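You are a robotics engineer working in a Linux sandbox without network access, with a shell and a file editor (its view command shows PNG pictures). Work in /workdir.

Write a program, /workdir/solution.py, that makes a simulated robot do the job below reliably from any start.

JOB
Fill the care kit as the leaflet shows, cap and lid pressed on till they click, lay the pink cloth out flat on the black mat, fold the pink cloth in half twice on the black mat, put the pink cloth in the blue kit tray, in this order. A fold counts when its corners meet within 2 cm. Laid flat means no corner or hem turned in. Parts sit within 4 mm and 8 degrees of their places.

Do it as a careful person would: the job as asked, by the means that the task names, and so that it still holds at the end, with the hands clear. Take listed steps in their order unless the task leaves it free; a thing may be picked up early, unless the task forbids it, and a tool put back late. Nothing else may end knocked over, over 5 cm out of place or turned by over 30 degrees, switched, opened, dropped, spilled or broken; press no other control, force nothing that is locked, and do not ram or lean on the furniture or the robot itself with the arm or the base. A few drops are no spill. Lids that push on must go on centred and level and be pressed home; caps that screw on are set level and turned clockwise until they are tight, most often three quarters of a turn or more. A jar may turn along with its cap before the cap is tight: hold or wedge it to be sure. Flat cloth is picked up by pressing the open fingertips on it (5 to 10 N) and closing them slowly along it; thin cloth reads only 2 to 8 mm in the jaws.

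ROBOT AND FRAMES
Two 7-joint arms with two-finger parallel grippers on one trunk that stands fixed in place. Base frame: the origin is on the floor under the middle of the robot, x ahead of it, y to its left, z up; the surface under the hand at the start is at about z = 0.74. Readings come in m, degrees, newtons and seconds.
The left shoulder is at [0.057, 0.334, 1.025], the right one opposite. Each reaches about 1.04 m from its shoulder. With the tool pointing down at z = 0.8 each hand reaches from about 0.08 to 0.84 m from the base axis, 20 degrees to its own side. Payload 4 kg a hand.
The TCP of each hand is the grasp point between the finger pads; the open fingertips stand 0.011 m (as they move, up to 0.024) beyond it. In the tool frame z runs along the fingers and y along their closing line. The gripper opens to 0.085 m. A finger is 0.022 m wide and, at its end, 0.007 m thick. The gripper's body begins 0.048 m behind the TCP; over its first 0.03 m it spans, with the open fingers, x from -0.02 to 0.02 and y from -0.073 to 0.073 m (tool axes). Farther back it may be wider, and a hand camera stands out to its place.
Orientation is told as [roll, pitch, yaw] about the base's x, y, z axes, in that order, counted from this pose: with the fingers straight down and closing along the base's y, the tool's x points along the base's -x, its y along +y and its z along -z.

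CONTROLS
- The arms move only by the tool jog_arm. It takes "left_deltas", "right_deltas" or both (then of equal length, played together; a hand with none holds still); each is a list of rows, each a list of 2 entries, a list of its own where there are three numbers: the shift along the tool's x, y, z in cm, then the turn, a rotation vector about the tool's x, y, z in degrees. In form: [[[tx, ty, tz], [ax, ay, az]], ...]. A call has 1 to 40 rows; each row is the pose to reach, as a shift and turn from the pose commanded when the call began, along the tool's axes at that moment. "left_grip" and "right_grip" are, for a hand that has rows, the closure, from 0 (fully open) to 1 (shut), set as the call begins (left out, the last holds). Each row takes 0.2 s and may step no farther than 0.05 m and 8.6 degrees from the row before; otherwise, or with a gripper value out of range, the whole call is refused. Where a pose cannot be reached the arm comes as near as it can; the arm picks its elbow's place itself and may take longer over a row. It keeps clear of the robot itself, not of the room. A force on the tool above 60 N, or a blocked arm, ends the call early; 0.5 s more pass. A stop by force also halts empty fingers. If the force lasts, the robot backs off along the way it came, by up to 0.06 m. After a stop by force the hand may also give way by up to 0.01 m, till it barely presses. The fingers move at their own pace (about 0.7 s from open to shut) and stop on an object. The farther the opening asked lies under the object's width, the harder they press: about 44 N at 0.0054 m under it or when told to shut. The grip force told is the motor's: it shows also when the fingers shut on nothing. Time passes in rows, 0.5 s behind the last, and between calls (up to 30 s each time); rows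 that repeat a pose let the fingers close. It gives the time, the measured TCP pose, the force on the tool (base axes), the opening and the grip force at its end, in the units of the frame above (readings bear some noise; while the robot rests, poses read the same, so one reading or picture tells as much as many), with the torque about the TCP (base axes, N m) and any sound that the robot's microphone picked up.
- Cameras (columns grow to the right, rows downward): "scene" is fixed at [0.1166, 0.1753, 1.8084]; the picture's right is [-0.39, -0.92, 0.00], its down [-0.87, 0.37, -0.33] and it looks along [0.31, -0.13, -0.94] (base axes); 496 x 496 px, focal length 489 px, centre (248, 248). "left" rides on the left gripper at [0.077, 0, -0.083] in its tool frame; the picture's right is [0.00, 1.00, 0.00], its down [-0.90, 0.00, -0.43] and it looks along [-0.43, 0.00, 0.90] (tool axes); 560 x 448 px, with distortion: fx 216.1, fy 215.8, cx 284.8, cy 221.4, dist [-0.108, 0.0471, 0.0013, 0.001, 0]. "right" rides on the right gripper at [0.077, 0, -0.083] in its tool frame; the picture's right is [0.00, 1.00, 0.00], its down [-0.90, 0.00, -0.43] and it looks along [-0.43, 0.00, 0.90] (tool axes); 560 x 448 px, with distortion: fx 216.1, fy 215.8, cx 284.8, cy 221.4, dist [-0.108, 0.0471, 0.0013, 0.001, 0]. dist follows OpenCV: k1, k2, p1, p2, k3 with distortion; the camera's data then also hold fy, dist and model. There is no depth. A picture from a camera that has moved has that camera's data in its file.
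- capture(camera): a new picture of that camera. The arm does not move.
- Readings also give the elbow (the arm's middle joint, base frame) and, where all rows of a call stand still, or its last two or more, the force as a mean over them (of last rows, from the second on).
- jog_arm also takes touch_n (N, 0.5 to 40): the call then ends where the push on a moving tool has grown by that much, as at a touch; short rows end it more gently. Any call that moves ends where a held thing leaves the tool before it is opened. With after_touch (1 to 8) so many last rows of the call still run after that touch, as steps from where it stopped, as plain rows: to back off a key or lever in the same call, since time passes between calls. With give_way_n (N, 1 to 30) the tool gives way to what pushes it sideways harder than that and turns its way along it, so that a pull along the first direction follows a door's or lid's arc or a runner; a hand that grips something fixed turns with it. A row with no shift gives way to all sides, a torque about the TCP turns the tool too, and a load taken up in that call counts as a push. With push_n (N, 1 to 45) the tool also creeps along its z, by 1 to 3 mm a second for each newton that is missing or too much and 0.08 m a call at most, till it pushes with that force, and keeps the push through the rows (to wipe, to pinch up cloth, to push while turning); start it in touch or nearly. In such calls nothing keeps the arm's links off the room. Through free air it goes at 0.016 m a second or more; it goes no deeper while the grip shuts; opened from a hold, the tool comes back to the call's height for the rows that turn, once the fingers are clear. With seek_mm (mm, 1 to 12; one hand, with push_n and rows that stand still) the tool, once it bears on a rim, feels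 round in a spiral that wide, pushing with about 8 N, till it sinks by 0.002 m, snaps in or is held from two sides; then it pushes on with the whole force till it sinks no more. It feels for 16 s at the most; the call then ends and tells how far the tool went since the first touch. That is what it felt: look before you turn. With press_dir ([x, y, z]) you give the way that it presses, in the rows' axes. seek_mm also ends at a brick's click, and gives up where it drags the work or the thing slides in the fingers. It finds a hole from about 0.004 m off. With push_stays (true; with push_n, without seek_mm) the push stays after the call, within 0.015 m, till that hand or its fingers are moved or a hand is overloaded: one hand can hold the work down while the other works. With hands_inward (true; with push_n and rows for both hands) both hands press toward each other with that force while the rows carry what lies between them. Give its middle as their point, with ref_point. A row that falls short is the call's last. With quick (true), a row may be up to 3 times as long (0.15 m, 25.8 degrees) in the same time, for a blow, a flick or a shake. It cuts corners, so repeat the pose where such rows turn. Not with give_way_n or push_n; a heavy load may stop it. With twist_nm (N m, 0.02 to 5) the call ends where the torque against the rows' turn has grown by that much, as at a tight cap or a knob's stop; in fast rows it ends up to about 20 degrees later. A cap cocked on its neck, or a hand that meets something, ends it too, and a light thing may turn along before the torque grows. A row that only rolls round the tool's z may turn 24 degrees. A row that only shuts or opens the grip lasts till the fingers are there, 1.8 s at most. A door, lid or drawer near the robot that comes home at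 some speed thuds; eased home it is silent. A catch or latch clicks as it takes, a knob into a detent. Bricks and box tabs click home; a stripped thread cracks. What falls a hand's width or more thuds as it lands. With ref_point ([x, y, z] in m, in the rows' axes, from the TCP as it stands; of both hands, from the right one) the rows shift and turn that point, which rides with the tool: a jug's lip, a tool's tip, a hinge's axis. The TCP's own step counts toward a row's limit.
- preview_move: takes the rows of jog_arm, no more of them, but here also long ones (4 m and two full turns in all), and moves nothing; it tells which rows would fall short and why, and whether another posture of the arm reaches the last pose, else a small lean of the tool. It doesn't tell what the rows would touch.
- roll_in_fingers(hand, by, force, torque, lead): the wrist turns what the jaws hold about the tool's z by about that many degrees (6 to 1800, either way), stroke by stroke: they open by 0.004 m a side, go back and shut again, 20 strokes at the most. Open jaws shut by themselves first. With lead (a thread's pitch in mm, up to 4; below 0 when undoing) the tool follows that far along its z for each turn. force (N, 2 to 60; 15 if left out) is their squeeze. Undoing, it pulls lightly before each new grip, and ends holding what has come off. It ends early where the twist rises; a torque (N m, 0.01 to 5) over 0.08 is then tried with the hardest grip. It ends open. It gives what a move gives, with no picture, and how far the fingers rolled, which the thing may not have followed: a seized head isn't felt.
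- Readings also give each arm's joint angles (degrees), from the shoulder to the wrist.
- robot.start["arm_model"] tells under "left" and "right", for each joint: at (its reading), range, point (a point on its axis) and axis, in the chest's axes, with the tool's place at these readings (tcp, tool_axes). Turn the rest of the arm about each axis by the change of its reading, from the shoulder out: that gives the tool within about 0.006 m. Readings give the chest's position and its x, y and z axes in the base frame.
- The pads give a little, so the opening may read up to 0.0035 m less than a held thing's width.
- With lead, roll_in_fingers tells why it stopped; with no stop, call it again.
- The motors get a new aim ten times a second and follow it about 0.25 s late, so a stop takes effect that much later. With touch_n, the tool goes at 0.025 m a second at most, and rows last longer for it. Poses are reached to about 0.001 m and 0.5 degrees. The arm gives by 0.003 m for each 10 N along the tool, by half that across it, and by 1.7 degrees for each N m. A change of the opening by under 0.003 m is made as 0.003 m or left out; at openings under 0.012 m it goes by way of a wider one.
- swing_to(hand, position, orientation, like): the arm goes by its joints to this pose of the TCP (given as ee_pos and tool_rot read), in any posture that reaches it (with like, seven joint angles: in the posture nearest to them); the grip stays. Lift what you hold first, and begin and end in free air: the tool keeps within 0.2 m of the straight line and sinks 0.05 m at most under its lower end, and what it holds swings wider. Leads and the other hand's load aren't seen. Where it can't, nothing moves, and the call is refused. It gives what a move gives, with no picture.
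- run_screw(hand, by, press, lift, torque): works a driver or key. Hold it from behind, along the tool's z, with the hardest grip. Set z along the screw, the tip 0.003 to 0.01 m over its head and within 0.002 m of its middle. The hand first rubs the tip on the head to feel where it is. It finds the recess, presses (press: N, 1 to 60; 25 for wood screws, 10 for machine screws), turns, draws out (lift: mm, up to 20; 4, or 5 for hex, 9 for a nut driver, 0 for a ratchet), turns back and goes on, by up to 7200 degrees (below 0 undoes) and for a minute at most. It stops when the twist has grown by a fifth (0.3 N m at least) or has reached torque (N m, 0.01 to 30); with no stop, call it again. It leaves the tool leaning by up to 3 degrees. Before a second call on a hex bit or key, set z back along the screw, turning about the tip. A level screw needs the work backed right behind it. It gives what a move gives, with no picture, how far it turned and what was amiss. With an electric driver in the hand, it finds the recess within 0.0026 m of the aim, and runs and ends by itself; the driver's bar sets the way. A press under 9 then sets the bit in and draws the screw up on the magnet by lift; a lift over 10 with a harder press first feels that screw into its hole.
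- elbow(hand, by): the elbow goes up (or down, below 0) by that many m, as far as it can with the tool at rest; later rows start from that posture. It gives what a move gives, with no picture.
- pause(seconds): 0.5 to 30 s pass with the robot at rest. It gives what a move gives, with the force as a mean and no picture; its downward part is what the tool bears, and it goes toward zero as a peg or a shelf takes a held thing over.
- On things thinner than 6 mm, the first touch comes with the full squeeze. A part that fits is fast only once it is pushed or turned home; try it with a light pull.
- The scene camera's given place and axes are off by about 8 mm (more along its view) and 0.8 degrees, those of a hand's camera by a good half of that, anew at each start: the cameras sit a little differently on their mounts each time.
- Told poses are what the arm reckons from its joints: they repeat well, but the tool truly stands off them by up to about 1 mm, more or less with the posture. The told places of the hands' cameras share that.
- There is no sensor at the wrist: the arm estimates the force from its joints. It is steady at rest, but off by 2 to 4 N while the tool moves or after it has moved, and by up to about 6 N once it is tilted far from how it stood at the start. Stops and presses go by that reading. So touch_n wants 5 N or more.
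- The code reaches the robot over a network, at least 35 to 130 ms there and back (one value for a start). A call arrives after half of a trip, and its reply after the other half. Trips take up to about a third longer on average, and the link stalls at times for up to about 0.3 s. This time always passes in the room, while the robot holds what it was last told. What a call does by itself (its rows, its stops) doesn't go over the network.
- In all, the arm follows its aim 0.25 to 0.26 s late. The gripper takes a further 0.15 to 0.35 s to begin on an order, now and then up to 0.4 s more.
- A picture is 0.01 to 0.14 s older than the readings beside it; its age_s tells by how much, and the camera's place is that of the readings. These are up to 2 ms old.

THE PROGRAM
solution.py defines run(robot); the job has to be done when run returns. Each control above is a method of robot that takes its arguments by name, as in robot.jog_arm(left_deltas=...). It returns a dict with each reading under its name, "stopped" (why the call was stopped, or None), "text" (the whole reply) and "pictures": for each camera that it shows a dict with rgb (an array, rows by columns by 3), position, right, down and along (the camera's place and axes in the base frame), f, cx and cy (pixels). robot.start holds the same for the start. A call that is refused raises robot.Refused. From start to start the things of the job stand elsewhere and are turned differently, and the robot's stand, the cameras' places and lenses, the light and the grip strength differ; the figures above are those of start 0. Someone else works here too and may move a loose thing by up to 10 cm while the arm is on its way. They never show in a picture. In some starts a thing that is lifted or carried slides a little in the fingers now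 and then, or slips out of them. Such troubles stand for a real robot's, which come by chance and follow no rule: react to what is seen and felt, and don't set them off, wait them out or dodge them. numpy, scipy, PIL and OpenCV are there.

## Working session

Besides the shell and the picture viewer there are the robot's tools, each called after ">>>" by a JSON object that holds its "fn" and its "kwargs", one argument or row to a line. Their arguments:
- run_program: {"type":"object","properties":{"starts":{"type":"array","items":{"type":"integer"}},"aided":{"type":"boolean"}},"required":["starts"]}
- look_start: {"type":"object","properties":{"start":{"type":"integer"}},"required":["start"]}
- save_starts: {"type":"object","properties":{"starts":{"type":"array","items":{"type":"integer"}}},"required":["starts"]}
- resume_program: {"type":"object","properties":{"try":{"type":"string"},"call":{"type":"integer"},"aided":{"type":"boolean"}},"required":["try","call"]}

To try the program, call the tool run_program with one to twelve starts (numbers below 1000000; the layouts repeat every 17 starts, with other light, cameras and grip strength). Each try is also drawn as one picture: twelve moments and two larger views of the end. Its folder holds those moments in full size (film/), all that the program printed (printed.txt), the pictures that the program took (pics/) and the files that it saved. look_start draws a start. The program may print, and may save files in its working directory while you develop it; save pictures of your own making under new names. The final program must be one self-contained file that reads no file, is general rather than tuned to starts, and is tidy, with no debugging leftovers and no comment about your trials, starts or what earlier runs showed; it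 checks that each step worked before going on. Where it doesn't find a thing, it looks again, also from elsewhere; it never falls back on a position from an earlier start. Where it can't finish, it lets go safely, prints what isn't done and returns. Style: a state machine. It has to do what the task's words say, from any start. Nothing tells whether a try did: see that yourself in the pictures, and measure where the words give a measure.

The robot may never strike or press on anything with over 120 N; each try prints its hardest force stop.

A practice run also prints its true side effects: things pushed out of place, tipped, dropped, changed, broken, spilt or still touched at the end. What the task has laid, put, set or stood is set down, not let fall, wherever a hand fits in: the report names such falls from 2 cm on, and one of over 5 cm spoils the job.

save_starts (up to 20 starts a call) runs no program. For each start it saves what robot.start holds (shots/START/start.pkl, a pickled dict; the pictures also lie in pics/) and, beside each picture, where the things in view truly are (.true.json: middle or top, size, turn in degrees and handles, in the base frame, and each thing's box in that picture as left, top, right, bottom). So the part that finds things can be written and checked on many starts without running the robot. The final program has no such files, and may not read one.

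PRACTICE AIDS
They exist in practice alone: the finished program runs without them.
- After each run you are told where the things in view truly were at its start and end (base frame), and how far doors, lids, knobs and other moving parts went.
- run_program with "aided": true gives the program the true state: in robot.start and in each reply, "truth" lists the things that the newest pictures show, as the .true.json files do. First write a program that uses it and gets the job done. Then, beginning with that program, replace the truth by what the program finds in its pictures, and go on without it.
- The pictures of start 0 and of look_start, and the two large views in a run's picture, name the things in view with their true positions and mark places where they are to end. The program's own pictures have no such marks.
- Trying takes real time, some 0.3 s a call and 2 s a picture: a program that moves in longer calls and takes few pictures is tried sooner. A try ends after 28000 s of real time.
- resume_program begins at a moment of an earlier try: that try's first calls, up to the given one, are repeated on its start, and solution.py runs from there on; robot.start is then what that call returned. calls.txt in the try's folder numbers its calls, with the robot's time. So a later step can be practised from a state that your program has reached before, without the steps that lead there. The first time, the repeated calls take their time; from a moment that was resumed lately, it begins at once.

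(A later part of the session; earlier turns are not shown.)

```bash
cd /workdir && cat src/50_job.py src/30_kitsee.py
```

```text
# ---------------------------------------------------------------------------- the state machines

REST = {'left': Pose(np.array([0.5, 0.35, 1.05]), 0, 20), 'right': Pose(np.array([0.4, -0.4, 1.05]), 20, 20)}
OVER_PARTS = TABLE + 0.11  # nothing of the kit stands this high


def lookout(hand, point, height, heading=0.0, pitch=0.0):
    """The pose that has the hand's camera straight above point."""
    return reaching(hand, Pose(point, heading, pitch).holding(CAMERA_ON_TOOL, at(point, TABLE + height)), CAMERA_ON_TOOL)


class Machine:
    """Each state is a method that does one step and returns the next state, or None at the end."""

    def __init__(self, hands):
        self.hands = hands
        self.tries = {}

    def run(self):
        state = self.begin
        while state:
            try:
                state = state()
            except Interrupted as reason:
                print('Interrupted:', reason)
                self.count('recover', 12)
                state = self.recover

    def count(self, what, most):
        """Counts a try at something and gives up when there have been too many."""
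        self.tries[what] = self.tries.get(what, 0) + 1
        if self.tries[what] > most:
            raise GiveUp(f'too many tries: {what}')
        return self.tries[what]

    def look_from(self, hand, pose, opening=None):
        now = self.hands.pose[hand]
        self.hands.move(**{hand: [now.at_least(min(pose.point[2], OVER_PARTS + 0.03)), pose]}, opening=opening)
        return self.hands.look(hand)


KIT_ORDER = ('tin', 'blower', 'mist', 'lid', 'cap', 'brush', 'swab', 'dropper')  # the leaflet's steps
CLOSURES = {'lid': ('tin', 0.024), 'cap': ('mist', 0.066)}  # what it closes, and how high it sits on that
FINGER_ROOM = 0.016


class KitJob(Machine):
    """Fills the kit with the right hand."""

    def __init__(self, hands):
        super().__init__(hands)
        self.tray = None
        self.views = []  # the last survey of the loose parts
        self.loose = {}  # name: foot, of the parts on the table
        self.seated = {}  # name: foot in the tray's frame
        self.held = None  # (name, the hand's pose at the part's foot)
        self.goal = None  # the hand's pose when the held part is home

    # ---- finding the kit

    def begin(self):
        for hand in ('left', 'right'):
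            self.hands.swing(hand, REST[hand])
        self.hands.set_opening(FULL_OPENING, 'left', 'right')
        return self.calibrate

    def empty_pockets(self):
        return [name for name in POCKETS if name not in self.seated]

    def find_tray(self):
        """Looks over the table from one spot after another till the tray shows."""
        for spot in (self.tray.origin if self.tray else (0.52, -0.2), (0.42, -0.05), (0.62, -0.3), (0.45, -0.4)):
            view = self.look_from('right', lookout('right', spot, 0.45, pitch=12))
            rough = spot_tray(view)
            if rough:
                self.tray, _, share = align(tray_outline(self.empty_pockets()), rough, [view])
                if share > 0.35:
                    return view
        raise GiveUp('the tray is nowhere to be seen')

    def calibrate(self):
        """Finds how the right camera sits on its hand, from views of the pockets from several sides."""
        self.count('calibrate', 3)
        views = [self.find_tray()]
        block = self.tray.world([-0.1, 0, 0])
        ahead = azimuth('right', block)
        for heading, height in ((0, 0.23), (90, 0.23), (0, 0.32), (-90, 0.23)):
            spot = block + 0.02 * towards(ahead + heading)
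            views.append(self.look_from('right', lookout('right', spot, height, ahead + heading)))
        self.tray, mount, share = align(tray_outline(POCKETS), self.tray, views, self.hands.mounts['right'])
        if share < 0.75:
            return self.calibrate
        self.hands.mounts['right'] = mount
        return self.survey

    def survey(self):
        """Finds the parts that are still on the table."""
        spots = ((-0.12, -0.1), (0.03, -0.12), (0.16, -0.14), (0.18, -0.33), (0.03, -0.33), (-0.12, -0.33))
        self.views = [self.look_from('right', lookout('right', self.tray.origin + [x, y, 0], 0.36, pitch=16))
                      for x, y in spots]
        feet = self.tray.origin + [0.08, -0.15, 0] + grid(0.36, 0.004)
        feet = feet[(np.abs(self.tray.local(feet)[:, :2]) > TRAY_HALF + 0.005).any(1)]
        self.loose = {}
        for name, part in PARTS.items():
            if name not in self.seated:
                foot, likeness = part.spot(self.views, feet)
                if likeness > 0.35:
                    self.loose[name] = foot
                    feet = feet[norm(feet - foot) > part.radius + 0.006]
        return self.pick

    # ---- filling the kit

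    def seat_of(self, name):
        """Where the part's foot belongs."""
        if name in CLOSURES:
            under, height = CLOSURES[name]
            return self.tray.world(self.seated[under]) + UP * height
        return at(self.tray.world(POCKETS[name]), TRAY_FLOOR)

    def standing(self, *but):
        feet = {**self.loose, **{name: self.tray.world(foot) for name, foot in self.seated.items()}}
        return [(PARTS[name], foot) for name, foot in feet.items() if name not in but]

    def setting_pose(self, name, pitch):
        under = CLOSURES.get(name, (name,))[0]
        return best_pose(PARTS[name], self.seat_of(name), pitch, 0.008, self.tray, self.standing(name, under))

    def picking_pose(self, name):
        """The hold that leaves most room, both where the part stands and where it goes."""
        best = (math.inf, None)
        for pitch in sorted(range(-36, 37, 4), key=abs):
            if abs(pitch) / 6 < best[0]:
                cost, pose = best_pose(PARTS[name], self.loose[name], pitch, FINGER_ROOM, self.tray,
                                       self.standing(name), self.views)
                if pose:
                    cost += abs(pitch) / 6 + self.setting_pose(name, pitch)[0]
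                    best = min(best, (cost, pose), key=lambda option: option[0])
        if best[1] is None:
            raise GiveUp(f'the {name} is out of reach')
        return best[1]

    def look_down_on(self, point, pose, hanging=0.025):
        """A view from straight above point, with the hand turned much as in pose and its load over all parts."""
        above = replace(pose, pitch=np.clip(pose.pitch, -8, 16)).holding(CAMERA_ON_TOOL, point)
        above = above.at_least(OVER_PARTS + hanging)
        if not reachable('right', above):
            heading = azimuth('right', point) if pose.pitch >= 0 else pose.heading
            above = lookout('right', point, 0.25 + hanging, heading)
        self.hands.move(right=[self.hands.pose['right'].at_least(OVER_PARTS + hanging), above])
        return self.hands.look('right')

    def measure(self, name, foot, pose, views=()):
        """The exact foot of the part if it stands at about the given one, else None."""
        part = PARTS[name]
        view = self.look_down_on(foot, pose)
        foot = at(centre_of_rings(view, foot + UP * part.rim_height, part.rim_radius), foot[2])
        return foot if part.likeness([view, *views], np.array([foot + UP * part.height / 2]))[0] > 0.3 else None

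    def pick(self):
        name = next((name for name in KIT_ORDER if name not in self.seated), None)
        if name is None:
            return None
        self.count(name, 5)
        if name not in self.loose:
            return self.survey
        part, pose = PARTS[name], self.picking_pose(name)
        foot = self.measure(name, self.loose[name], pose)
        if foot is None:
            return self.survey
        pose = holding_pose(part, foot, pose.heading, pose.pitch)
        self.hands.move(right=pose.at_least(OVER_PARTS + 0.025), opening=part.width + FINGER_ROOM)
        if self.hands.feel('right', pose, 8):
            raise Interrupted('the fingers met something')
        self.hands.set_opening(part.width - 0.011, 'right')
        if not -0.009 < self.hands.opening('right') - part.width < 0.003:
            raise Interrupted('the fingers are empty')
        self.held = name, pose.shifted(-foot)
        del self.loose[name]
        return self.carry

    def carry(self):
        name, hold = self.held
        part = PARTS[name]
        pose = self.setting_pose(name, hold.pitch)[1]
        view = self.look_down_on(self.seat_of(name), pose, hold.point[2])
        tray, _, share = align(tray_outline(self.empty_pockets()), self.tray, [view])
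        if share < 0.35:
            self.find_tray()
            return self.carry
        self.tray = tray
        seat = self.seat_of(name)
        if name in CLOSURES:
            under = PARTS[CLOSURES[name][0]]
            rim = centre_of_rings(view, at(seat, TRAY_FLOOR + under.rim_height), under.rim_radius)
            entry = TRAY_FLOOR + under.height
        else:
            rim = centre_of_rings(view, at(seat, BLOCK_TOP), POCKETS[name][2])
            entry = BLOCK_TOP
        self.goal = holding_pose(part, at(rim, seat[2]), pose.heading, hold.pitch)
        self.hands.move(right=[self.goal.at_least(OVER_PARTS + hold.point[2]),
                               self.goal.shifted(UP * (entry - seat[2] + 0.02))])
        return self.press_on if name in CLOSURES else self.insert

    def short_of_goal(self):
        return self.hands.measured('right').point[2] - self.goal.point[2]

    def insert(self):
        self.hands.feel('right', self.goal.shifted(-UP * 0.004))
        if self.short_of_goal() > 0.003:
            self.hands.press('right', 12, 3, seek_mm=4)
        return self.let_go

    def press_on(self):
        self.hands.feel('right', self.goal.shifted(-UP * 0.004))
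        for force in (20, 30):
            if not self.hands.heard_click():
                self.hands.press('right', force, 6)
        return self.let_go

    def let_go(self):
        name, _ = self.held
        self.hands.set_opening(PARTS[name].width + 0.008, 'right')
        self.held = None
        self.hands.move(right=self.hands.pose['right'].at_least(OVER_PARTS + 0.035))
        seat = self.seat_of(name)
        foot = self.measure(name, seat, self.hands.pose['right'], [self.hands.look('right')])
        if foot is None or norm(foot - seat) > 0.003:
            return self.survey
        self.seated[name] = self.tray.local(seat)
        return self.pick

    def recover(self):
        self.held = None
        self.hands.set_opening(min(FULL_OPENING, self.hands.opening('right') + 0.015), 'right')
        return self.survey


# ---------------------------------------------------------------------------- the kit

TRAY_FLOOR = TABLE + 0.004
BLOCK_TOP = TABLE + 0.020
TRAY_RIM = TABLE + 0.024
TRAY_HALF = np.array([0.1475, 0.1])
COMPARTMENT = np.array([0.0475, 0.0, 0.0])  # its middle, in the tray's frame
POCKETS = {  # x and y in the tray's frame, radius
    'tin': (-0.0783, -0.0637, 0.0225), 'blower': (-0.0783, 0.0001, 0.0197),
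    'mist': (-0.0743, 0.0678, 0.0155), 'brush': (-0.1262, -0.0558, 0.0140),
    'swab': (-0.1243, 0.0081, 0.0100), 'dropper': (-0.1202, 0.0678, 0.0124)}
GREY_SHADE = np.array([1.0, 0.0, -0.65])  # high on the grey block, low on all that borders on it


def tray_outline(empty):
    """The grey block's sides and the rims of its empty pockets."""
    points, normals = rectangle((-0.1475, -0.1), (-0.0525, 0.1), BLOCK_TOP - TABLE)
    points, normals = [points], [-normals]
    for x, y, radius in (POCKETS[name] for name in empty):
        points.append([x, y, BLOCK_TOP - TABLE] + radius * ring(36))
        normals.append(ring(36))
    return Outline(np.vstack(points), np.vstack(normals), GREY_SHADE)


def spot_tray(view):
    """A rough place of the tray: a big blue square with the grey block beside it."""
    blue = spot_rectangle(view, 'tray', TRAY_RIM - 0.004, 0.02)
    if blue is None:
        return None
    middle, _, turn = blue
    places = [Place(at(middle, TABLE) - COMPARTMENT[0] * towards(a), wrap(a)) for a in turn + np.arange(4) * 90]
    block = [-0.1, 0, BLOCK_TOP - TABLE] + grid(0.04, 0.01) * [1, 2, 0]
    return max(places, key=lambda place: view.colour_at(place.world(block), 'grey').mean()
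               - view.colour_at(place.world(block), 'dark').mean())


class Part:
    """A round part. profile lists (height, radius, colour up to the next entry), in mm from its foot."""

    SLANTS = 36  # pictures of it are kept for this many slants of the line of sight

    def __init__(self, profile, hold, rim):
        self.hold = hold / 1000  # the fingertips' height over the foot
        self.rim_height, self.rim_radius = np.array(rim) / 1000  # its outline from straight above
        self.heights, self.radii = np.array([entry[:2] for entry in profile]).T / 1000
        self.bands = np.array([COLOURS.index(entry[2]) if entry[2] else -1 for entry in profile])
        self.height, self.radius = self.heights[-1], self.radii.max()
        self.width = 2 * np.interp(self.hold + np.arange(0, 0.03, 0.001), self.heights, self.radii, right=0).max()
        self.pixels, self.colours, self.weights = (
            np.array(column) for column in zip(*(self.draw(math.pi * k / self.SLANTS) for k in range(self.SLANTS + 1))))

    def draw(self, slant):
        """The part seen from this slant: each pixel's place (sideways, up, toward the eye), colour and weight.
        Weights are positive on the part and negative around it."""
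        tall, wide = math.hypot(self.height / 2, self.radius) + 0.007, self.radius + 0.007
        side, up, depth = np.meshgrid(np.arange(-wide, wide, 0.0025), np.arange(-tall, tall, 0.0025),
                                      np.arange(0.06, -0.06, -0.0005))
        z = self.height / 2 + up * math.sin(slant) + depth * math.cos(slant)
        out = np.hypot(side, depth * math.sin(slant) - up * math.cos(slant))
        solid = out < np.interp(z, self.heights, self.radii, left=-1, right=-1)
        z, depth = (np.take_along_axis(a, solid.argmax(-1)[..., None], -1)[..., 0] for a in (z, depth))
        colours = np.where(solid.any(-1), self.bands[np.searchsorted(self.heights, z) - 1], -1)
        gap, nearest = distance_transform_edt(colours < 0, return_indices=True)
        colours, depth = colours[tuple(nearest)], depth[tuple(nearest)]
        weights = np.zeros(gap.shape)
        for colour in set(self.bands) - {-1}:
            on, around = (colours == colour) & (gap == 0), (colours == colour) & (gap < 2.5) & ~solid.any(-1)
            weights += math.sqrt(on.sum()) * (on / max(on.sum(), 1) - 0.9 * around / max(around.sum(), 1))
        pixels = np.stack([side[..., 0], up[..., 0], depth], -1).reshape(-1, 3)
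        return pixels, colours.ravel(), weights.ravel() / max(weights[weights > 0].sum(), 1e-9)

    def likeness(self, views, middles, axis=UP):
        """For each of the middles: do the views show the part's colours there, and not around it?"""
        total, seen = np.zeros(len(middles)), np.zeros(len(middles))
        for view in views:
            sight = unit(view.origin - middles)
            side = unit(np.cross(axis, sight) + 1e-9)
            slant = np.rint(np.arccos(np.clip(sight @ axis, -1, 1)) / math.pi * self.SLANTS).astype(int)
            points = middles[:, None] + self.pixels[slant] @ np.stack([side, np.cross(sight, side), sight], 1)
            weights = self.weights[slant]
            whole = (np.abs(weights) * view.shows(points)).sum(1) > 0.9 * np.abs(weights).sum(1)
            total += whole * (weights * view.colour_at(points, self.colours[slant])).sum(1)
            seen += whole
        return total / np.maximum(seen, 1)

    def sharpen(self, views, middles, axis=UP):
        """The likeliest of the middles, made more exact, and its likeness."""
        for finer in (grid(0.004, 0.002), grid(0.0014, 0.0007), np.zeros((1, 3))):
            likeness = self.likeness(views, middles, axis)
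            middles = middles[likeness.argmax()] + finer
        return middles[0], likeness.max()

    def spot(self, views, feet):
        """Where among the feet the part most likely stands, with bare table round it, and its likeness there."""
        hint, seen = np.zeros(len(feet)), np.zeros(len(feet))
        for view, k in itertools.product(views, np.flatnonzero(self.bands >= 0)):
            band = feet + UP * self.heights[k:k + 2].mean()
            hint += view.colour_at(band, self.bands[k]) * view.shows(band) * (1 if self.bands[k] > DARK else 0.3)
            seen += view.shows(band)
        hint /= np.maximum(seen, 1)
        likely = hint >= hint.max() / 4
        feet, hint = feet[likely], hint[likely]
        round_it = feet[:, None] + ring(12) * (self.radius + 0.006)
        bare = np.max([view.colour_at(round_it, 'table') * view.shows(round_it) for view in views], 0).mean(1)
        best = (hint * ramp(bare, 0.3, 0.7)).argsort()[-250:]
        middle, likeness = self.sharpen(views, feet[best[bare[best] >= min(0.5, bare[best].max())]] + UP * self.height / 2)
        return middle - UP * self.height / 2, likeness


DARK = COLOURS.index('dark')
PARTS = {
    'blower': Part([(0, 19, 'red'), (20, 19, 'red'), (35, 20.5, 'red'), (52, 16, 'red'), (62, 5, None),
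                    (88, 2, None)], hold=24, rim=(38, 20.3)),
    'lid': Part([(0, 22.5, 'purple'), (11, 22.5, None)], hold=1.5, rim=(11, 22.5)),
    'mist': Part([(0, 15, 'blue'), (18, 15, None), (48, 15, 'blue'), (58, 15, 'blue'), (64, 9, 'white'),
                  (74, 9, 'white'), (75, 6.5, 'white'), (89, 6.5, None)], hold=36, rim=(58, 15)),
    'tin': Part([(0, 22, None), (23, 22, None), (24, 20, 'white'), (30, 20, None)], hold=17.5, rim=(30, 20)),
    'brush': Part([(0, 13.5, 'yellow'), (35, 13.5, 'yellow'), (36, 11, 'dark'), (53, 14, 'dark'),
                   (60, 12, None)], hold=20, rim=(54, 14)),
    'swab': Part([(0, 9.5, 'green'), (20, 9.5, None), (44, 9.5, 'green'), (56, 9.5, 'white'),
                  (66, 9.5, None)], hold=36, rim=(66, 9.5)),
    'dropper': Part([(0, 12, 'brown'), (12, 12, None), (34, 12, 'brown'), (40, 12, 'brown'), (46, 7.5, 'dark'),
                     (56, 7.5, 'dark'), (57, 4.5, 'dark'), (68, 4.5, None)], hold=22, rim=(40, 12)),
    'cap': Part([(0, 11.5, 'brown'), (27, 11, 'orange'), (28, 11, None)], hold=8, rim=(28, 11))}


def centre_of_rings(view, guess, radius):
    """The point near guess round which the view, taken from straight above, shows the crispest rings."""
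    offsets = np.arange(radius - 0.004, radius + 0.0025, 0.0004)[:, None, None] * ring(40)
    for steps in (grid(0.004, 0.0008), grid(0.0008, 0.0002), grid(0.0002, 0.00005)):
        centres = guess + steps
        rings = np.stack([view.sample(view.rgb[..., k], centres[:, None, None] + offsets) for k in range(3)], -1)
        slope = np.diff(np.sqrt(rings + 5), axis=1)
        slope /= np.sqrt(np.sqrt((slope ** 2).sum((1, 3), keepdims=True)) + 0.3)
        guess = centres[(slope.mean(2) ** 2).sum((1, 2)).argmax()]
    return guess


def clearance(points, tray, standing):
    """How far the points stay from the tray and from the standing parts, a list of (part, foot)."""
    local = tray.local(points)
    beside = (np.abs(local[:, :2]) - TRAY_HALF).max(1)
    above = points[:, 2] - np.where(local[:, 0] > -0.056, TRAY_RIM, BLOCK_TOP)
    gaps = [np.maximum(beside, above * 8).min()]
    for part, foot in standing:
        offset = points - foot
        widest = np.maximum.accumulate(part.radii[::-1])[::-1]
        beside = norm(offset[:, :2]) - np.interp(offset[:, 2], part.heights, widest)
        gaps.append(np.maximum(beside, offset[:, 2] - part.height).min())
    return min(gaps)


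def unseen_share(points, tray, views):
    """The share of the points where something unknown may stand: no view has seen the table or the tray
    through them. Toward the table's near edge the views see the floor instead, so those do not count."""
    free = [(view.colour_at(points, 'table') + view.colour_at(points, 'tray') > 0.4) & view.shows(points)
            for view in views]
    return 1 - (np.any(free, 0) | (points[:, 0] < tray.origin[0])).mean()


def holding_pose(part, foot, heading, pitch):
    """The hand's pose when it holds the part that stands at foot."""
    lean = math.radians(abs(pitch))
    tips = foot + UP * (part.hold + 0.011 * math.sin(lean))
    pose = Pose(tips + UP * min(0.012, (part.height - tips[2] + foot[2]) / 2), heading, pitch)
    return pose.holding([0, 0, tip_length(part.width) - (pose.point - tips)[2] / math.cos(lean)], pose.point)


def best_pose(part, foot, pitch, spare, tray, standing, views=()):
    """(cost, pose): the hold at foot that leaves most room, with the fingers opened by spare."""
    body, ahead = np.vstack(hand_pieces(part.width + spare)), azimuth('right', foot)
    options = [(math.inf, None)]
    for heading in ahead + np.arange(-125, 126, 10):
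        pose = holding_pose(part, foot, heading, pitch)
        if reachable('right', pose) and reachable('right', pose.shifted(UP * 0.12)):
            points = pose.point + body @ pose.axes.T
            room = clearance(points, tray, standing)
            cost = 3 * ramp(room, 0.012, 0) + 3000 * max(0.001 - room, 0) + abs(heading - ahead) / 300
            options.append((cost + (10 * unseen_share(points, tray, views) if views else 0), pose))
    return min(options, key=lambda option: option[0])
```

```bash
cd /workdir && cat dev/mk.sh dev/nokit.py dev/e33.py dev/spy.py dev/res.py; ls runs | tail -5
```

```text
#!/bin/bash
# mk.sh [extra dev files]: build solution.py with the development wrapper
cd /workdir; cat src/*.py dev/spy.py "$@" > solution.py; python3 -m py_compile solution.py


def _run(robot):
    hands = Hands(robot); kit = SPY.job = KitJob(hands)
    kit.begin(); kit.calibrate()
    for n in KIT_ORDER: kit.seated[n] = kit.tray.local(kit.seat_of(n))
    try: ClothJob(hands, kit).run()
    except GiveUp as reason: print('Not done:', reason)
CAP = 270
VAR = {}
WAYS = dict(low=[(.21, .085), (.06, .085), (.025, .04), (0, .011)], hang=[(.24, .16), (.165, .165), (.15, .125), (.095, .07), (.025, .025), (0, .011)])
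def shot(job, tag, hand='left'):
    v = job.hands.look(hand); cv2.imwrite(f'x_{SPY.n:03d}_{tag}.png', v.rgb[..., ::-1].astype(np.uint8)); return v
def variant(name='counter'):
    f = '/workdir/dev/' + name; n = int(open(f).read()); open(f, 'w').write(str(n + 1)); return n
_inspect0 = ClothJob.inspect
def _inspect(self):
    global CAP
    folds = self.folds
    if folds: CAP = 480
    state = _inspect0(self)
    if folds == 1 and not VAR:
        n = variant(); VAR.update(inside=(.002, .009)[n % 2]); SPY.story.append(f"in{VAR['inside']*1000}")
    if folds and not self.folds: _note('REJECTED'); return self.fold_twice if folds == 1 else None
    return state
ClothJob.inspect = _inspect
_hs = hem_shift
def hem_shift(view, points, outward):
    cv2.imwrite(f'x_{SPY.n:03d}_pulled.png', view.rgb[..., ::-1].astype(np.uint8)); o = _hs(view, points, outward); SPY.story.append('h-' if o is None else f'h{o * 1000:.1f}'); return o
_bd = Hands.bear_down
def _bear(self, paths, opening=None):
    _bd(self, paths, opening)
    if SPY.state == 'fold_twice' and 'right' in paths and len(paths['right']) == 7: shot(SPY.job, f'w{opening * 1000:.0f}', 'right')
Hands.bear_down = _bear
_carry = ClothMoves.carry
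def _carried(self, stations, step):
    _carry(self, stations, step)
    if SPY.state == 'fold_twice' and len(stations) == 1: shot(self, 'lifted', 'right')
    if SPY.state == 'fold_twice' and len(stations) == 2: shot(self, 'hangl', 'left'); shot(self, 'hangr', 'right')
ClothMoves.carry = _carried
_play = Hands.play
def _played(self, paths, opening=None, **k):
    if SPY.state == 'stow' and opening == 0.03: SPY.story.append(f'T{self.opening("right") * 1000:.1f}')
    o = _play(self, paths, opening, **k)
    if SPY.state == 'stow' and opening == 0.0: SPY.story.append(f'F{self.opening("right") * 1000:.1f}')
    return o
Hands.play = _played


# ---- development wrapper
import builtins, time as _time, pickle as _pickle
CAP = 1e9
_log = open('log.txt', 'a', buffering=1)
def print(*a): builtins.print(*a, file=_log)
_NAMES = dict(tin='silver polish tin', blower='red dust blower', mist='blue mist bottle', lid='purple tin lid', cap='orange pump cap', brush='yellow port brush', swab='green swab tube', dropper='brown dropper bottle', tray='blue kit tray', cloth='pink cloth', mat='black mat')
def _r(v, k=1000, n=1): return (np.asarray(v, float) * k).round(n).tolist()
def _i(v): return np.rint(np.asarray(v, float) * 1000).astype(int).tolist()
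class Spy:
    def __init__(s, r):
        s.r = r; s.start = r.start; s.Refused = r.Refused; s.n = 0; s.truth = {}; s.t0 = _time.time(); s.take(r.start); s.last = r.start; s.job = None; s.story = []; s.state = ''; s.dbg = None
    def take(s, out):
        s.truth.update({t['name']: t for t in out.get('truth', [])})
    def T(s, n): return s.truth.get(_NAMES[n])
    def C(s): return np.array(s.T('cloth')['own_corners']) if s.T('cloth') else None
    def __getattr__(s, name):
        def call(**kw):
            out = getattr(s.r, name)(**kw); s.n += 1; s.take(out)
            if name != 'capture': s.last = out
            notes = ' '.join(l for l in out['text'].split('\n') if not l.startswith(('left_', 'right_', 'time_s', 'chest', 'left joints', 'right joints', 'truth')))
            if name == 'capture':
                h = kw['camera']; print(f'  #{s.n} capture {h}')
                if h == 'scene': return out
                cv2.imwrite(f'shot_{s.n:03d}.png', out['pictures'][h]['rgb'][..., ::-1]) if isinstance(s.job, ClothJob) else 0; q = s.job.hands.measured(h); _pickle.dump((out['pictures'][h], (q.point, *q.angles), s.job.hands.opening(h), s.job.hands.mounts.get(h), out.get('truth')), open(f'cap_{s.n:03d}.pkl', 'wb'))
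            else:
                hs = [h for h in ('left', 'right') if h + '_deltas' in kw or kw.get('hand') == h]
                opts = {k: (round(float(v), 2) if isinstance(v, float) else v) for k, v in kw.items() if not k.endswith('deltas') and k not in ('press_dir', 'position', 'orientation', 'like')}
                print(f'  #{s.n} t={out["time_s"]}', opts, *[f"{h[0]} {_r(out[h+'_ee_pos'])} {out[h+'_tool_rot']} F={out[h+'_force']} w={out[h+'_gripper_width']*1000:.1f}/{out[h+'_gripper_force']}" for h in hs], notes[:260])
                if getattr(s.job, 'held', None) and s.T(s.job.held[0]): t = s.T(s.job.held[0]); print('      inhand', s.job.held[0], _r(np.array(t['centre']) - out['right_ee_pos'], n=0), t['tilt'])
                if isinstance(s.job, ClothJob) and s.job.mat and s.T('cloth'): print('      cloth', _i(s.C() - s.job.mat.origin), s.T('cloth').get('lies_open'))
            return out
        return call
def _trace(cls, name, show=None):
    f = getattr(cls, name)
    def g(self, *a, **k):
        if show is None:
            SPY.job = self; SPY.state = name; print(f'STATE {name} t={SPY.last.get("time_s")} wall={_time.time()-SPY.t0:.0f}')
            if SPY.last.get('time_s', 0) > CAP and name in ('inspect', 'survey', 'pick'): raise GiveUp('CAP')
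        out = f(self, *a, **k)
        if show: print('   ', name, show(self, out, *a))
        return out
    g.__name__ = name
    setattr(cls, name, g)
def _tracef(name, show):
    f = globals()[name]
    def g(*a, **k):
        out = f(*a, **k); print('   ', name, show(out, *a)); return out
    globals()[name] = g
def _err(n, p):
    t = SPY.T(n)
    return f'{n} {_r(p)}' + (f' err {_r((np.array(p) - t["centre"])[:2])} z {t["foot_top_z"]} tilt {t["tilt"]}' if t else '')
_PN = {id(p): n for n, p in PARTS.items()}
_HELP = {'find_mat', 'find_tray', 'empty_pockets', 'standing', 'short_of_goal', 'holds', 'let_go_', 'look_at_cloth'}
for _c in (KitJob, ClothJob):
    for _n in [n for n, f in vars(_c).items() if hasattr(f, '__code__') and n not in _HELP and f.__code__.co_argcount == 1 and not f.__code__.co_flags & 4]: _trace(_c, _n)
_trace(KitJob, 'measure', lambda s, o, n, *a: None if o is None else _err(n, o))
_trace(KitJob, 'picking_pose', lambda s, o, n: (n, o.angles.round()))
_trace(Part, 'spot', lambda s, o, *a: (_err(_PN[id(s)], o[0]), round(float(o[1]), 2)))
_tracef('align', lambda o, *a: (_r(o[0].origin[:2]), round(o[0].turn, 2), None if o[1] is None else _r(o[1]), round(float(o[2]), 2)))
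_tracef('centre_of_rings', lambda o, v, g, *a: (_r(o), 'moved', _r((o - g)[:2])))

def _px(p): return tuple(int(round(x)) for x in ((SPY.dbg[1][1] + .27 - p[1]) * 1000, (SPY.dbg[1][0] + .27 - p[0]) * 1000))
def _save(): cv2.imwrite(SPY.dbg[2], SPY.dbg[0])
def _note(text):
    SPY.story.append(text); print('  NOTE', text)
    if SPY.dbg: SPY.dbg[3] += 1; cv2.putText(SPY.dbg[0], text, (4, 540 - 24 * SPY.dbg[3]), 0, .8, (0, 255, 255), 2, cv2.LINE_AA); _save()
def _drawn(o, view, middle, room, z=TABLE):
    shape, whole = o
    if shape is None or not whole: return None
    cells = at(middle, z) + grid(0.27, 0.001)[::-1]
    im = np.ascontiguousarray(square(np.stack([view.sample(view.rgb[..., k], cells) for k in (2, 1, 0)], -1)).astype(np.uint8))
    im[square((room.gap(cells) > 0) & (room.gap(cells) < .006))] = (0, 0, 200)
    SPY.dbg = [im, middle, f'dbg_{SPY.n:03d}.png', 0]
    for t in shape.tips:
        c = (0, 255, 0) if t.flaw < 2 else (0, 160, 255)
        cv2.circle(im, _px(t.point), 5, c, 1, cv2.LINE_AA); cv2.putText(im, f'{t.flaw:.1f}', np.add(_px(t.point), (7, -5)).tolist(), 0, .6, c, 1, cv2.LINE_AA)
    C = SPY.C()
    if C is not None:
        for k, c in enumerate(C):
            cv2.drawMarker(im, _px(c), (255, 255, 0), cv2.MARKER_TILTED_CROSS, 7); cv2.putText(im, f'c{k}' + (f':{(c[2]-TABLE)*1000:.0f}' if c[2] > TABLE + .0075 else ''), np.add(_px(c), (5, 18)).tolist(), 0, .6, (255, 255, 0), 1, cv2.LINE_AA)
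    _note(f'{shape.area / SIDE ** 2 * 100:.0f}'); print('    open', SPY.T('cloth') and SPY.T('cloth').get('lies_open'))
    folds = getattr(SPY.job, 'folds', 0)
    if C is not None and folds == 1:
        o = np.argsort(-C[:, 1]); L, R = (sorted(k, key=lambda i: -SPY.flat[i, 0]) for k in (o[:2], o[2:]))
        _note('T-B' + ''.join(str(_i((C[k[1]] - C[k[0]])[:2])).replace(' ', '') for k in (L, R)))
    elif C is not None and folds == 2: _note(f'all{_i(norm(C[:, None] - C).max())}'); _note(''.join(str(_i((C[k] - C[np.argmax(SPY.flat @ [1, -1, 0])])[:2])).replace(' ', '') for k in np.argsort(-SPY.flat @ [2, -1, 0])[1:]))
    elif C is not None: SPY.flat = C
    return round(shape.area, 4), [(_i(t.point[:2] - room.mat.origin[:2]), round(t.angle), round(float(t.flaw), 1)) for t in shape.tips]
_tracef('cloth_shape', _drawn)
_tracef('hem_shift', lambda o, *a: o and _r(o))
def _slid(s, o, way):
    cv2.arrowedLine(SPY.dbg[0], _px(way[0].tip), _px(way[-1].tip), (0, 0, 255), 2, cv2.LINE_AA, tipLength=.1); _save(); SPY.story.append({'smooth': 'S', 'draw_out': 'D', 'centre': 'C', 'iron': 'I'}.get(SPY.state, '?'))
    return [(_i(q.tip - s.mat.origin), q.angles.round().tolist()) for q in way]
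_trace(ClothMoves, 'slide', _slid)
def _pinched(s, o, holds):
    out = []
    for h, hold in holds.items():
        p = hold.pose.point + hold.pose.axes[:, 2] * tip_length(hold.grip.opening); y = hold.pose.axes[:, 1] * hold.grip.opening / 2
        cv2.line(SPY.dbg[0], _px(p - y), _px(p + y), (255, 0, 0) if s.holding(h) else (0, 0, 255), 2, cv2.LINE_AA); cv2.putText(SPY.dbg[0], h[0], np.add(_px(p), (6, 0)).tolist(), 0, .6, (255, 0, 0), 1, cv2.LINE_AA)
        out.append((h, hold.pose.angles.round().tolist(), round(hold.turn), s.hands.opening(h)))
    _save(); SPY.story.append('P' + '/'.join(f'{s.hands.opening(h) * 1000:.1f}' for h in holds))
    return out
_trace(ClothMoves, 'gather', _pinched)
_trace(Shape, 'lies_in', lambda s, o, v: o or _note('MOVED'))
_trace(Shape, 'is_flat', lambda s, o, sl: (o, _i(s.lack), s.whole.turn))
_trace(Shape, 'is_rectangle', lambda s, o, w, l: (o, _i(sorted(cv2.minAreaRect(s.outline[:, :2].astype(np.float32))[1])), round(s.area / w / l, 2)))
def _trailed(s, o, *a):
    SPY.story.append('J' + '/'.join(f'{v * 1000:.1f}' for v in o.values())); return o
_trace(ClothMoves, 'trail', _trailed)
_run = run
def run(robot):
    global SPY
    SPY = Spy(robot)
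    try: _run(SPY)
    finally: print('STORY', ' '.join(SPY.story))
    pass


# ---- set-up for resumed experiments (aided): given mat and mounts, no obstacles
import re as _re
def setup(robot, log):
    """log: the log of the try that is resumed; mat, tray and mounts are read from it."""
    rows = [eval(l.split('align', 1)[1]) for l in open(log) if l.strip().startswith('align')]
    rows = [r for r in rows if r[2]]
    (tray, tturn, rmount, _), (mat, mturn, lmount, _) = rows[0], rows[-1]
    robot.start = robot.pause(seconds=0.5)
    hands = Hands(robot); kit = KitJob(hands)
    hands.mounts = {'left': np.array(lmount) / 1000, 'right': np.array(rmount) / 1000}
    kit.tray = Place(at(np.array(tray) / 1000, TABLE), tturn)
    for n in KIT_ORDER: kit.seated[n] = kit.tray.local(kit.seat_of(n))
    job = SPY.job = ClothJob(hands, kit)
    job.mat = Place(at(np.array(mat) / 1000, TABLE), mturn)
    job.room = Room(job.mat, [], kit)
    job.room.gaps = np.maximum(job.mat.origin[0] + 0.2 - square(job.mat.origin + grid(0.6, Room.STEP))[..., 0], 0)
    SPY.flat = np.array([[1, 1, 0], [1, -1, 0], [-1, -1, 0], [-1, 1, 0]])
    return job
def variant():
    f = '/workdir/dev/counter'; n = int(open(f).read()); open(f, 'w').write(str(n + 1)); return n
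def shot(job, tag, hand='left'):
    v = job.hands.look(hand); cv2.imwrite(f'x_{SPY.n:03d}_{tag}.png', v.rgb[..., ::-1].astype(np.uint8)); return v
def say(job, tag):
    print('SAY', tag, _i(SPY.C() - job.mat.origin), 'jaws', [_r(job.hands.opening(h)) for h in ('left', 'right')])
082_start42
082_start44
082_start45
082_start47
082_start49
```

```bash
cd /workdir && cp -r src dev/src_ctx13a && cat dev/st.sh dev/seg.sh dev/tb.py dev/fin.py; dev/st.sh 082 330; for d in runs/082_*; do echo $d $(grep -B3 -m1 "STATE fold_twice" $d/log.txt | grep -c xxx) $(grep -A1 -m1 "STATE fold_twice" $d/log.txt | cut -c1-40 | tr '\n' ' '); done
```

```text
#!/bin/bash
cd /workdir; date +%T; for d in $(ls -d runs/$1* | sort -V); do echo $(basename $d) $(grep -h -E 'STORY|Not done|Interrupted' $d/log.txt | cut -c1-${2:-260}); done
#!/bin/bash
# seg.sh RUNDIR FROM TO [width]: log between two patterns, one line a call
sed -n "/$2/,/$3/p" /workdir/runs/$1/log.txt | sed -E 's/F=\[[^]]*\]//g; s/\{[^}]*\}//; s/\.[0-9]([],])/\1/g' | paste -sd' ' | sed 's/  #/\n#/g' | sed -E 's/ +/ /g; s/, /,/g' | cut -c1-${4:-200}
"""tb.py RUN: T-B corner offsets (left, right) at stages of fold 2"""
import sys,glob,re,numpy as np
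def corners(l): return np.array(eval(l.split('cloth',1)[1].split('\n')[0].rsplit(']',1)[0]+']'))
for run in sys.argv[1].split(','):
 for d in sorted(glob.glob(f'/workdir/runs/{run}*'),key=lambda d:int(re.findall(r'\d+',d)[-1])):
    t=open(d+'/log.txt').read()
    if 'STATE fold_twice' not in t or 'STATE fold_once' not in t: continue
    F=corners('cloth '+t.split('STATE fold_once')[0].rsplit('      cloth ',1)[1]); t=t.split('STATE fold_twice')[1].split('STATE inspect')[0]
    if '    trail' not in t: continue
    seq=[(l,) for l in t.split('\n')]; calls=[]
    for l in t.split('\n'):
        if l.startswith('  #'): call=l
        if l.strip().startswith('cloth [['): calls.append((call,corners(l)))
        if l.strip().startswith('gather'): g=len(calls)-1
    C=calls[0][1]; o=np.argsort(-C[:,1]); (BL,TL),(BR,TR)=(sorted(k,key=lambda i:-F[i,0]) for k in (o[:2],o[2:]))
    def tb(k,ax=(0,1)): C=calls[k][1]; return ''.join('(%3d,%3d)'%tuple(v[list(ax)]) for v in (C[TL]-C[BL],C[TR]-C[BR]))
    C=calls[-1][1]; z=[float(re.findall(r'r \[[^,]*,[^,]*, ([0-9.]*)\]',calls[g+k][0])[0]) for k in (3,)]
    print(run,d.split('start')[-1].rjust(3),'start',tb(0),'shut',tb(g),'hang xz',tb(g+2,(0,2)),'down',tb(g+3),'laid',tb(-1),'BB(%3d,%3d)'%tuple((C[BL]-C[BR])[:2]),z)
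"""fin.py RUN cols size: crops of the last top views (after fold 2, after stow) for each start that got there"""
import sys,glob,re,cv2,numpy as np
no,cols,size=sys.argv[1],int(sys.argv[2]),int(sys.argv[3]); back=[int(k) for k in sys.argv[4].split(',')] if len(sys.argv)>4 else [-2]
L=[]
for d in sorted(glob.glob(f'/workdir/runs/{no}*'),key=lambda d:int(re.findall(r'\d+',d)[-1])):
    if ' all' not in open(d+'/log.txt').read(): continue
    fs=sorted(glob.glob(d+'/dbg_*.png'),key=lambda f:int(re.findall(r'\d+',f)[-1]))
    for k in back:
        im=cv2.imread(fs[k]); m=(im[...,2].astype(int)-im[...,1]>25)&(im[...,0]>80)
        ys,xs=np.nonzero(cv2.morphologyEx(m.astype(np.uint8),cv2.MORPH_OPEN,np.ones((9,9)))); cy,cx=[int(np.clip(np.median(v),110,430)) for v in (ys,xs)]
        im=cv2.resize(im[cy-110:cy+110,cx-110:cx+110],(size,size),interpolation=cv2.INTER_CUBIC)
        cv2.putText(im,'s'+re.findall(r'\d+',d)[-1],(4,14),0,.5,(0,255,255),1,cv2.LINE_AA); L.append(im)
while len(L)%cols: L.append(np.zeros_like(L[0]))
cv2.imwrite('/workdir/v/m.png',np.vstack([np.hstack(L[i:i+cols]) for i in range(0,len(L),cols)]))
08:35:06
082_start34 STORY 22 D 36 D 56 D 65 S 72 S 73 S 81 S S 97 C 95 S 98 P2.1/2.4 J2.1/2.4 49 T-B[-4,-3][2,1] in2.0 h-0.3 h0.2 P8.4/3.2 J8.4/2.8 26 all22 [-14,2][-2,-17][-15,-2] F3.8 T3.8 26 all14 [-11,-1][-1,-9][-13,-6]
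082_start35 STORY 30 D 75 S 89 S 95 S 95 S 95 I 96 C 96 P2.5/2.5 J2.5/2.5 49 T-B[-3,1][0,0] in2.0 h-0.2 h-3.0 h0.3 P2.0/3.1 J2.0/3.1 24 all17 [5,6][9,-10][5,6] F1.7 T1.7 25 all18 [3,4][5,-14][-1,-13]
082_start36 STORY 32 D 75 S 90 S 94 S 93 S 96 S 97 S 97 I 96 C 98 P2.2/1.9 J2.2/1.9 49 T-B[-1,1][3,1] in2.0 h-1.2 h-1.0 P1.9/3.3 J1.9/3.3 25 all22 [0,2][-7,-19][-1,-3] F1.9 T1.9 25 all21 [-1,0][-6,-20][-5,-14]
082_start37 STORY 30 D 68 S 41 D 60 S 83 S 84 S 83 S 88 S S 96 S 96 S 96 P2.4/2.0 J2.4/2.0 50 T-B[-2,5][1,11] in9.0 h-0.6 h-0.5 P2.4/2.0 h-2.4 P3.3 J2.0/3.5 27 all31 [3,1][-2,-28][-14,-25] REJECTED
082_start38 Not done: CAP STORY 28 D 37 D 65 S 88 S 95 S 95 S 97 I 98 S 98 S 98 I 98 C 95 S 98 I 98 S
082_start39 STORY 29 D 74 S 88 S 87 S 94 S 96 S 96 S 96 I 97 P2.6/2.6 J2.6/2.6 49 T-B[-2,-3][2,-1] in9.0 h0.5 h-1.5 h-0.3 P1.9/3.5 J2.6/3.5 25 all21 [3,3][13,-15][10,0] F1.6 T1.6 26 all21 [3,1][9,-19][-3,-19]
082_start40 STORY 32 D 80 S 95 S 95 S 96 I 95 C 98 P2.4/2.0 J2.4/2.0 49 T-B[-1,3][0,0] in9.0 h-0.6 h-0.4 P2.7/2.7 J2.0/2.7 24 all22 [-2,3][19,-5][6,4] F2.0 T2.0 25 all23 [-2,1][20,-5][-2,-12]
082_start42 STORY 26 D 71 S 95 S 96 S 97 S 97 S 98 S 98 I 98 P2.4/2.0 J2.4/2.0 49 T-B[-2,1][8,12] in2.0 h0.8 h-2.8 h0.1 P1.7/4.1 J2.0/4.8 25 all16 [-4,1][0,-14][-6,-4] F2.0 T2.0 18 all18 [-3,0][0,-15][-8,-16]
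082_start44 STORY 25 D 79 S S 94 S 94 I 98 C 96 P2.3/2.3 J2.3/2.3 49 T-B[-1,2][1,2] in9.0 h-1.1 h-0.2 P1.9/3.0 J1.9/4.2 24 all16 [10,0][5,-10][16,-2] F1.9 T1.9 25 all18 [13,-2][2,-14][12,-13]
082_start45 STORY 34 D 74 S S 84 S 91 S 90 S 92 S 90 S S 98 P2.0/2.3 J2.0/2.3 50 T-B[-1,2][-2,0] in9.0 h1.2 h0.3 P2.0/2.9 J2.0/3.5 25 all23 [11,3][-1,-14][16,2] F2.0 T2.0 24 all19 [10,2][-2,-13][9,-5]
082_start47 STORY 30 D 71 S 89 S 92 S 90 S 97 C 99 P1.9/2.5 J1.9/2.5 50 T-B[-1,5][-2,3] in2.0 h-0.6 h0.2 P1.5/0.0 h-3.9 P2.5 h0.1 P2.5 45 T-B[-27,-34][-11,26] h-0.7 h-1.0 P1.5/1.5 h1.0 P1.9 h-2.7 P3.1 J1.5/3.1 28 all87 [-3,-18][-24,-47][-46,-74] REJECTED
082_start49 STORY 32 D 76 S 81 S 83 S 98 C 99 C 97 P2.2/2.2 J2.2/2.2 50 T-B[-1,6][-3,4] in9.0 h-1.0 h-4.5 h-0.7 P2.2/3.3 J3.7/3.7 25 all37 [-3,-3][11,-16][33,-9] F1.9 T1.5 4 all32 [-4,-3][8,-19][25,-16]
runs/082_start34 0 STATE fold_twice t=294.1 wall=594 #136 t=297.8 {} l [581.8, 480.2, 984.5
runs/082_start35 0 STATE fold_twice t=213.7 wall=442 #98 t=217.3 {} l [682.8, 279.1, 984.6]
runs/082_start36 0 STATE fold_twice t=242.5 wall=510 #114 t=246.2 {} l [581.6, 431.3, 984.0
runs/082_start37 0 STATE fold_twice t=285.2 wall=594 #132 t=289.0 {} l [681.9, 480.2, 984.6
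runs/082_start38 0
runs/082_start39 0 STATE fold_twice t=234.3 wall=479 #106 t=237.9 {} l [683.9, 381.6, 983.8
runs/082_start40 0 STATE fold_twice t=209.5 wall=443 #96 t=213.2 {} l [682.0, 430.6, 983.9]
runs/082_start42 0 STATE fold_twice t=233.7 wall=468 #106 t=237.4 {} l [683.2, 279.6, 984.6
runs/082_start44 0 STATE fold_twice t=218.9 wall=441 #102 t=222.5 {} l [581.9, 330.5, 984.1
runs/082_start45 0 STATE fold_twice t=271.9 wall=557 #130 t=275.4 {} l [632.7, 480.3, 983.9
runs/082_start47 0 STATE fold_twice t=206.4 wall=429 #94 t=210.1 {} l [682.1, 481.3, 983.1]
runs/082_start49 0 STATE fold_twice t=197.7 wall=400 #92 t=201.6 {} l [681.9, 330.8, 985.0]
```

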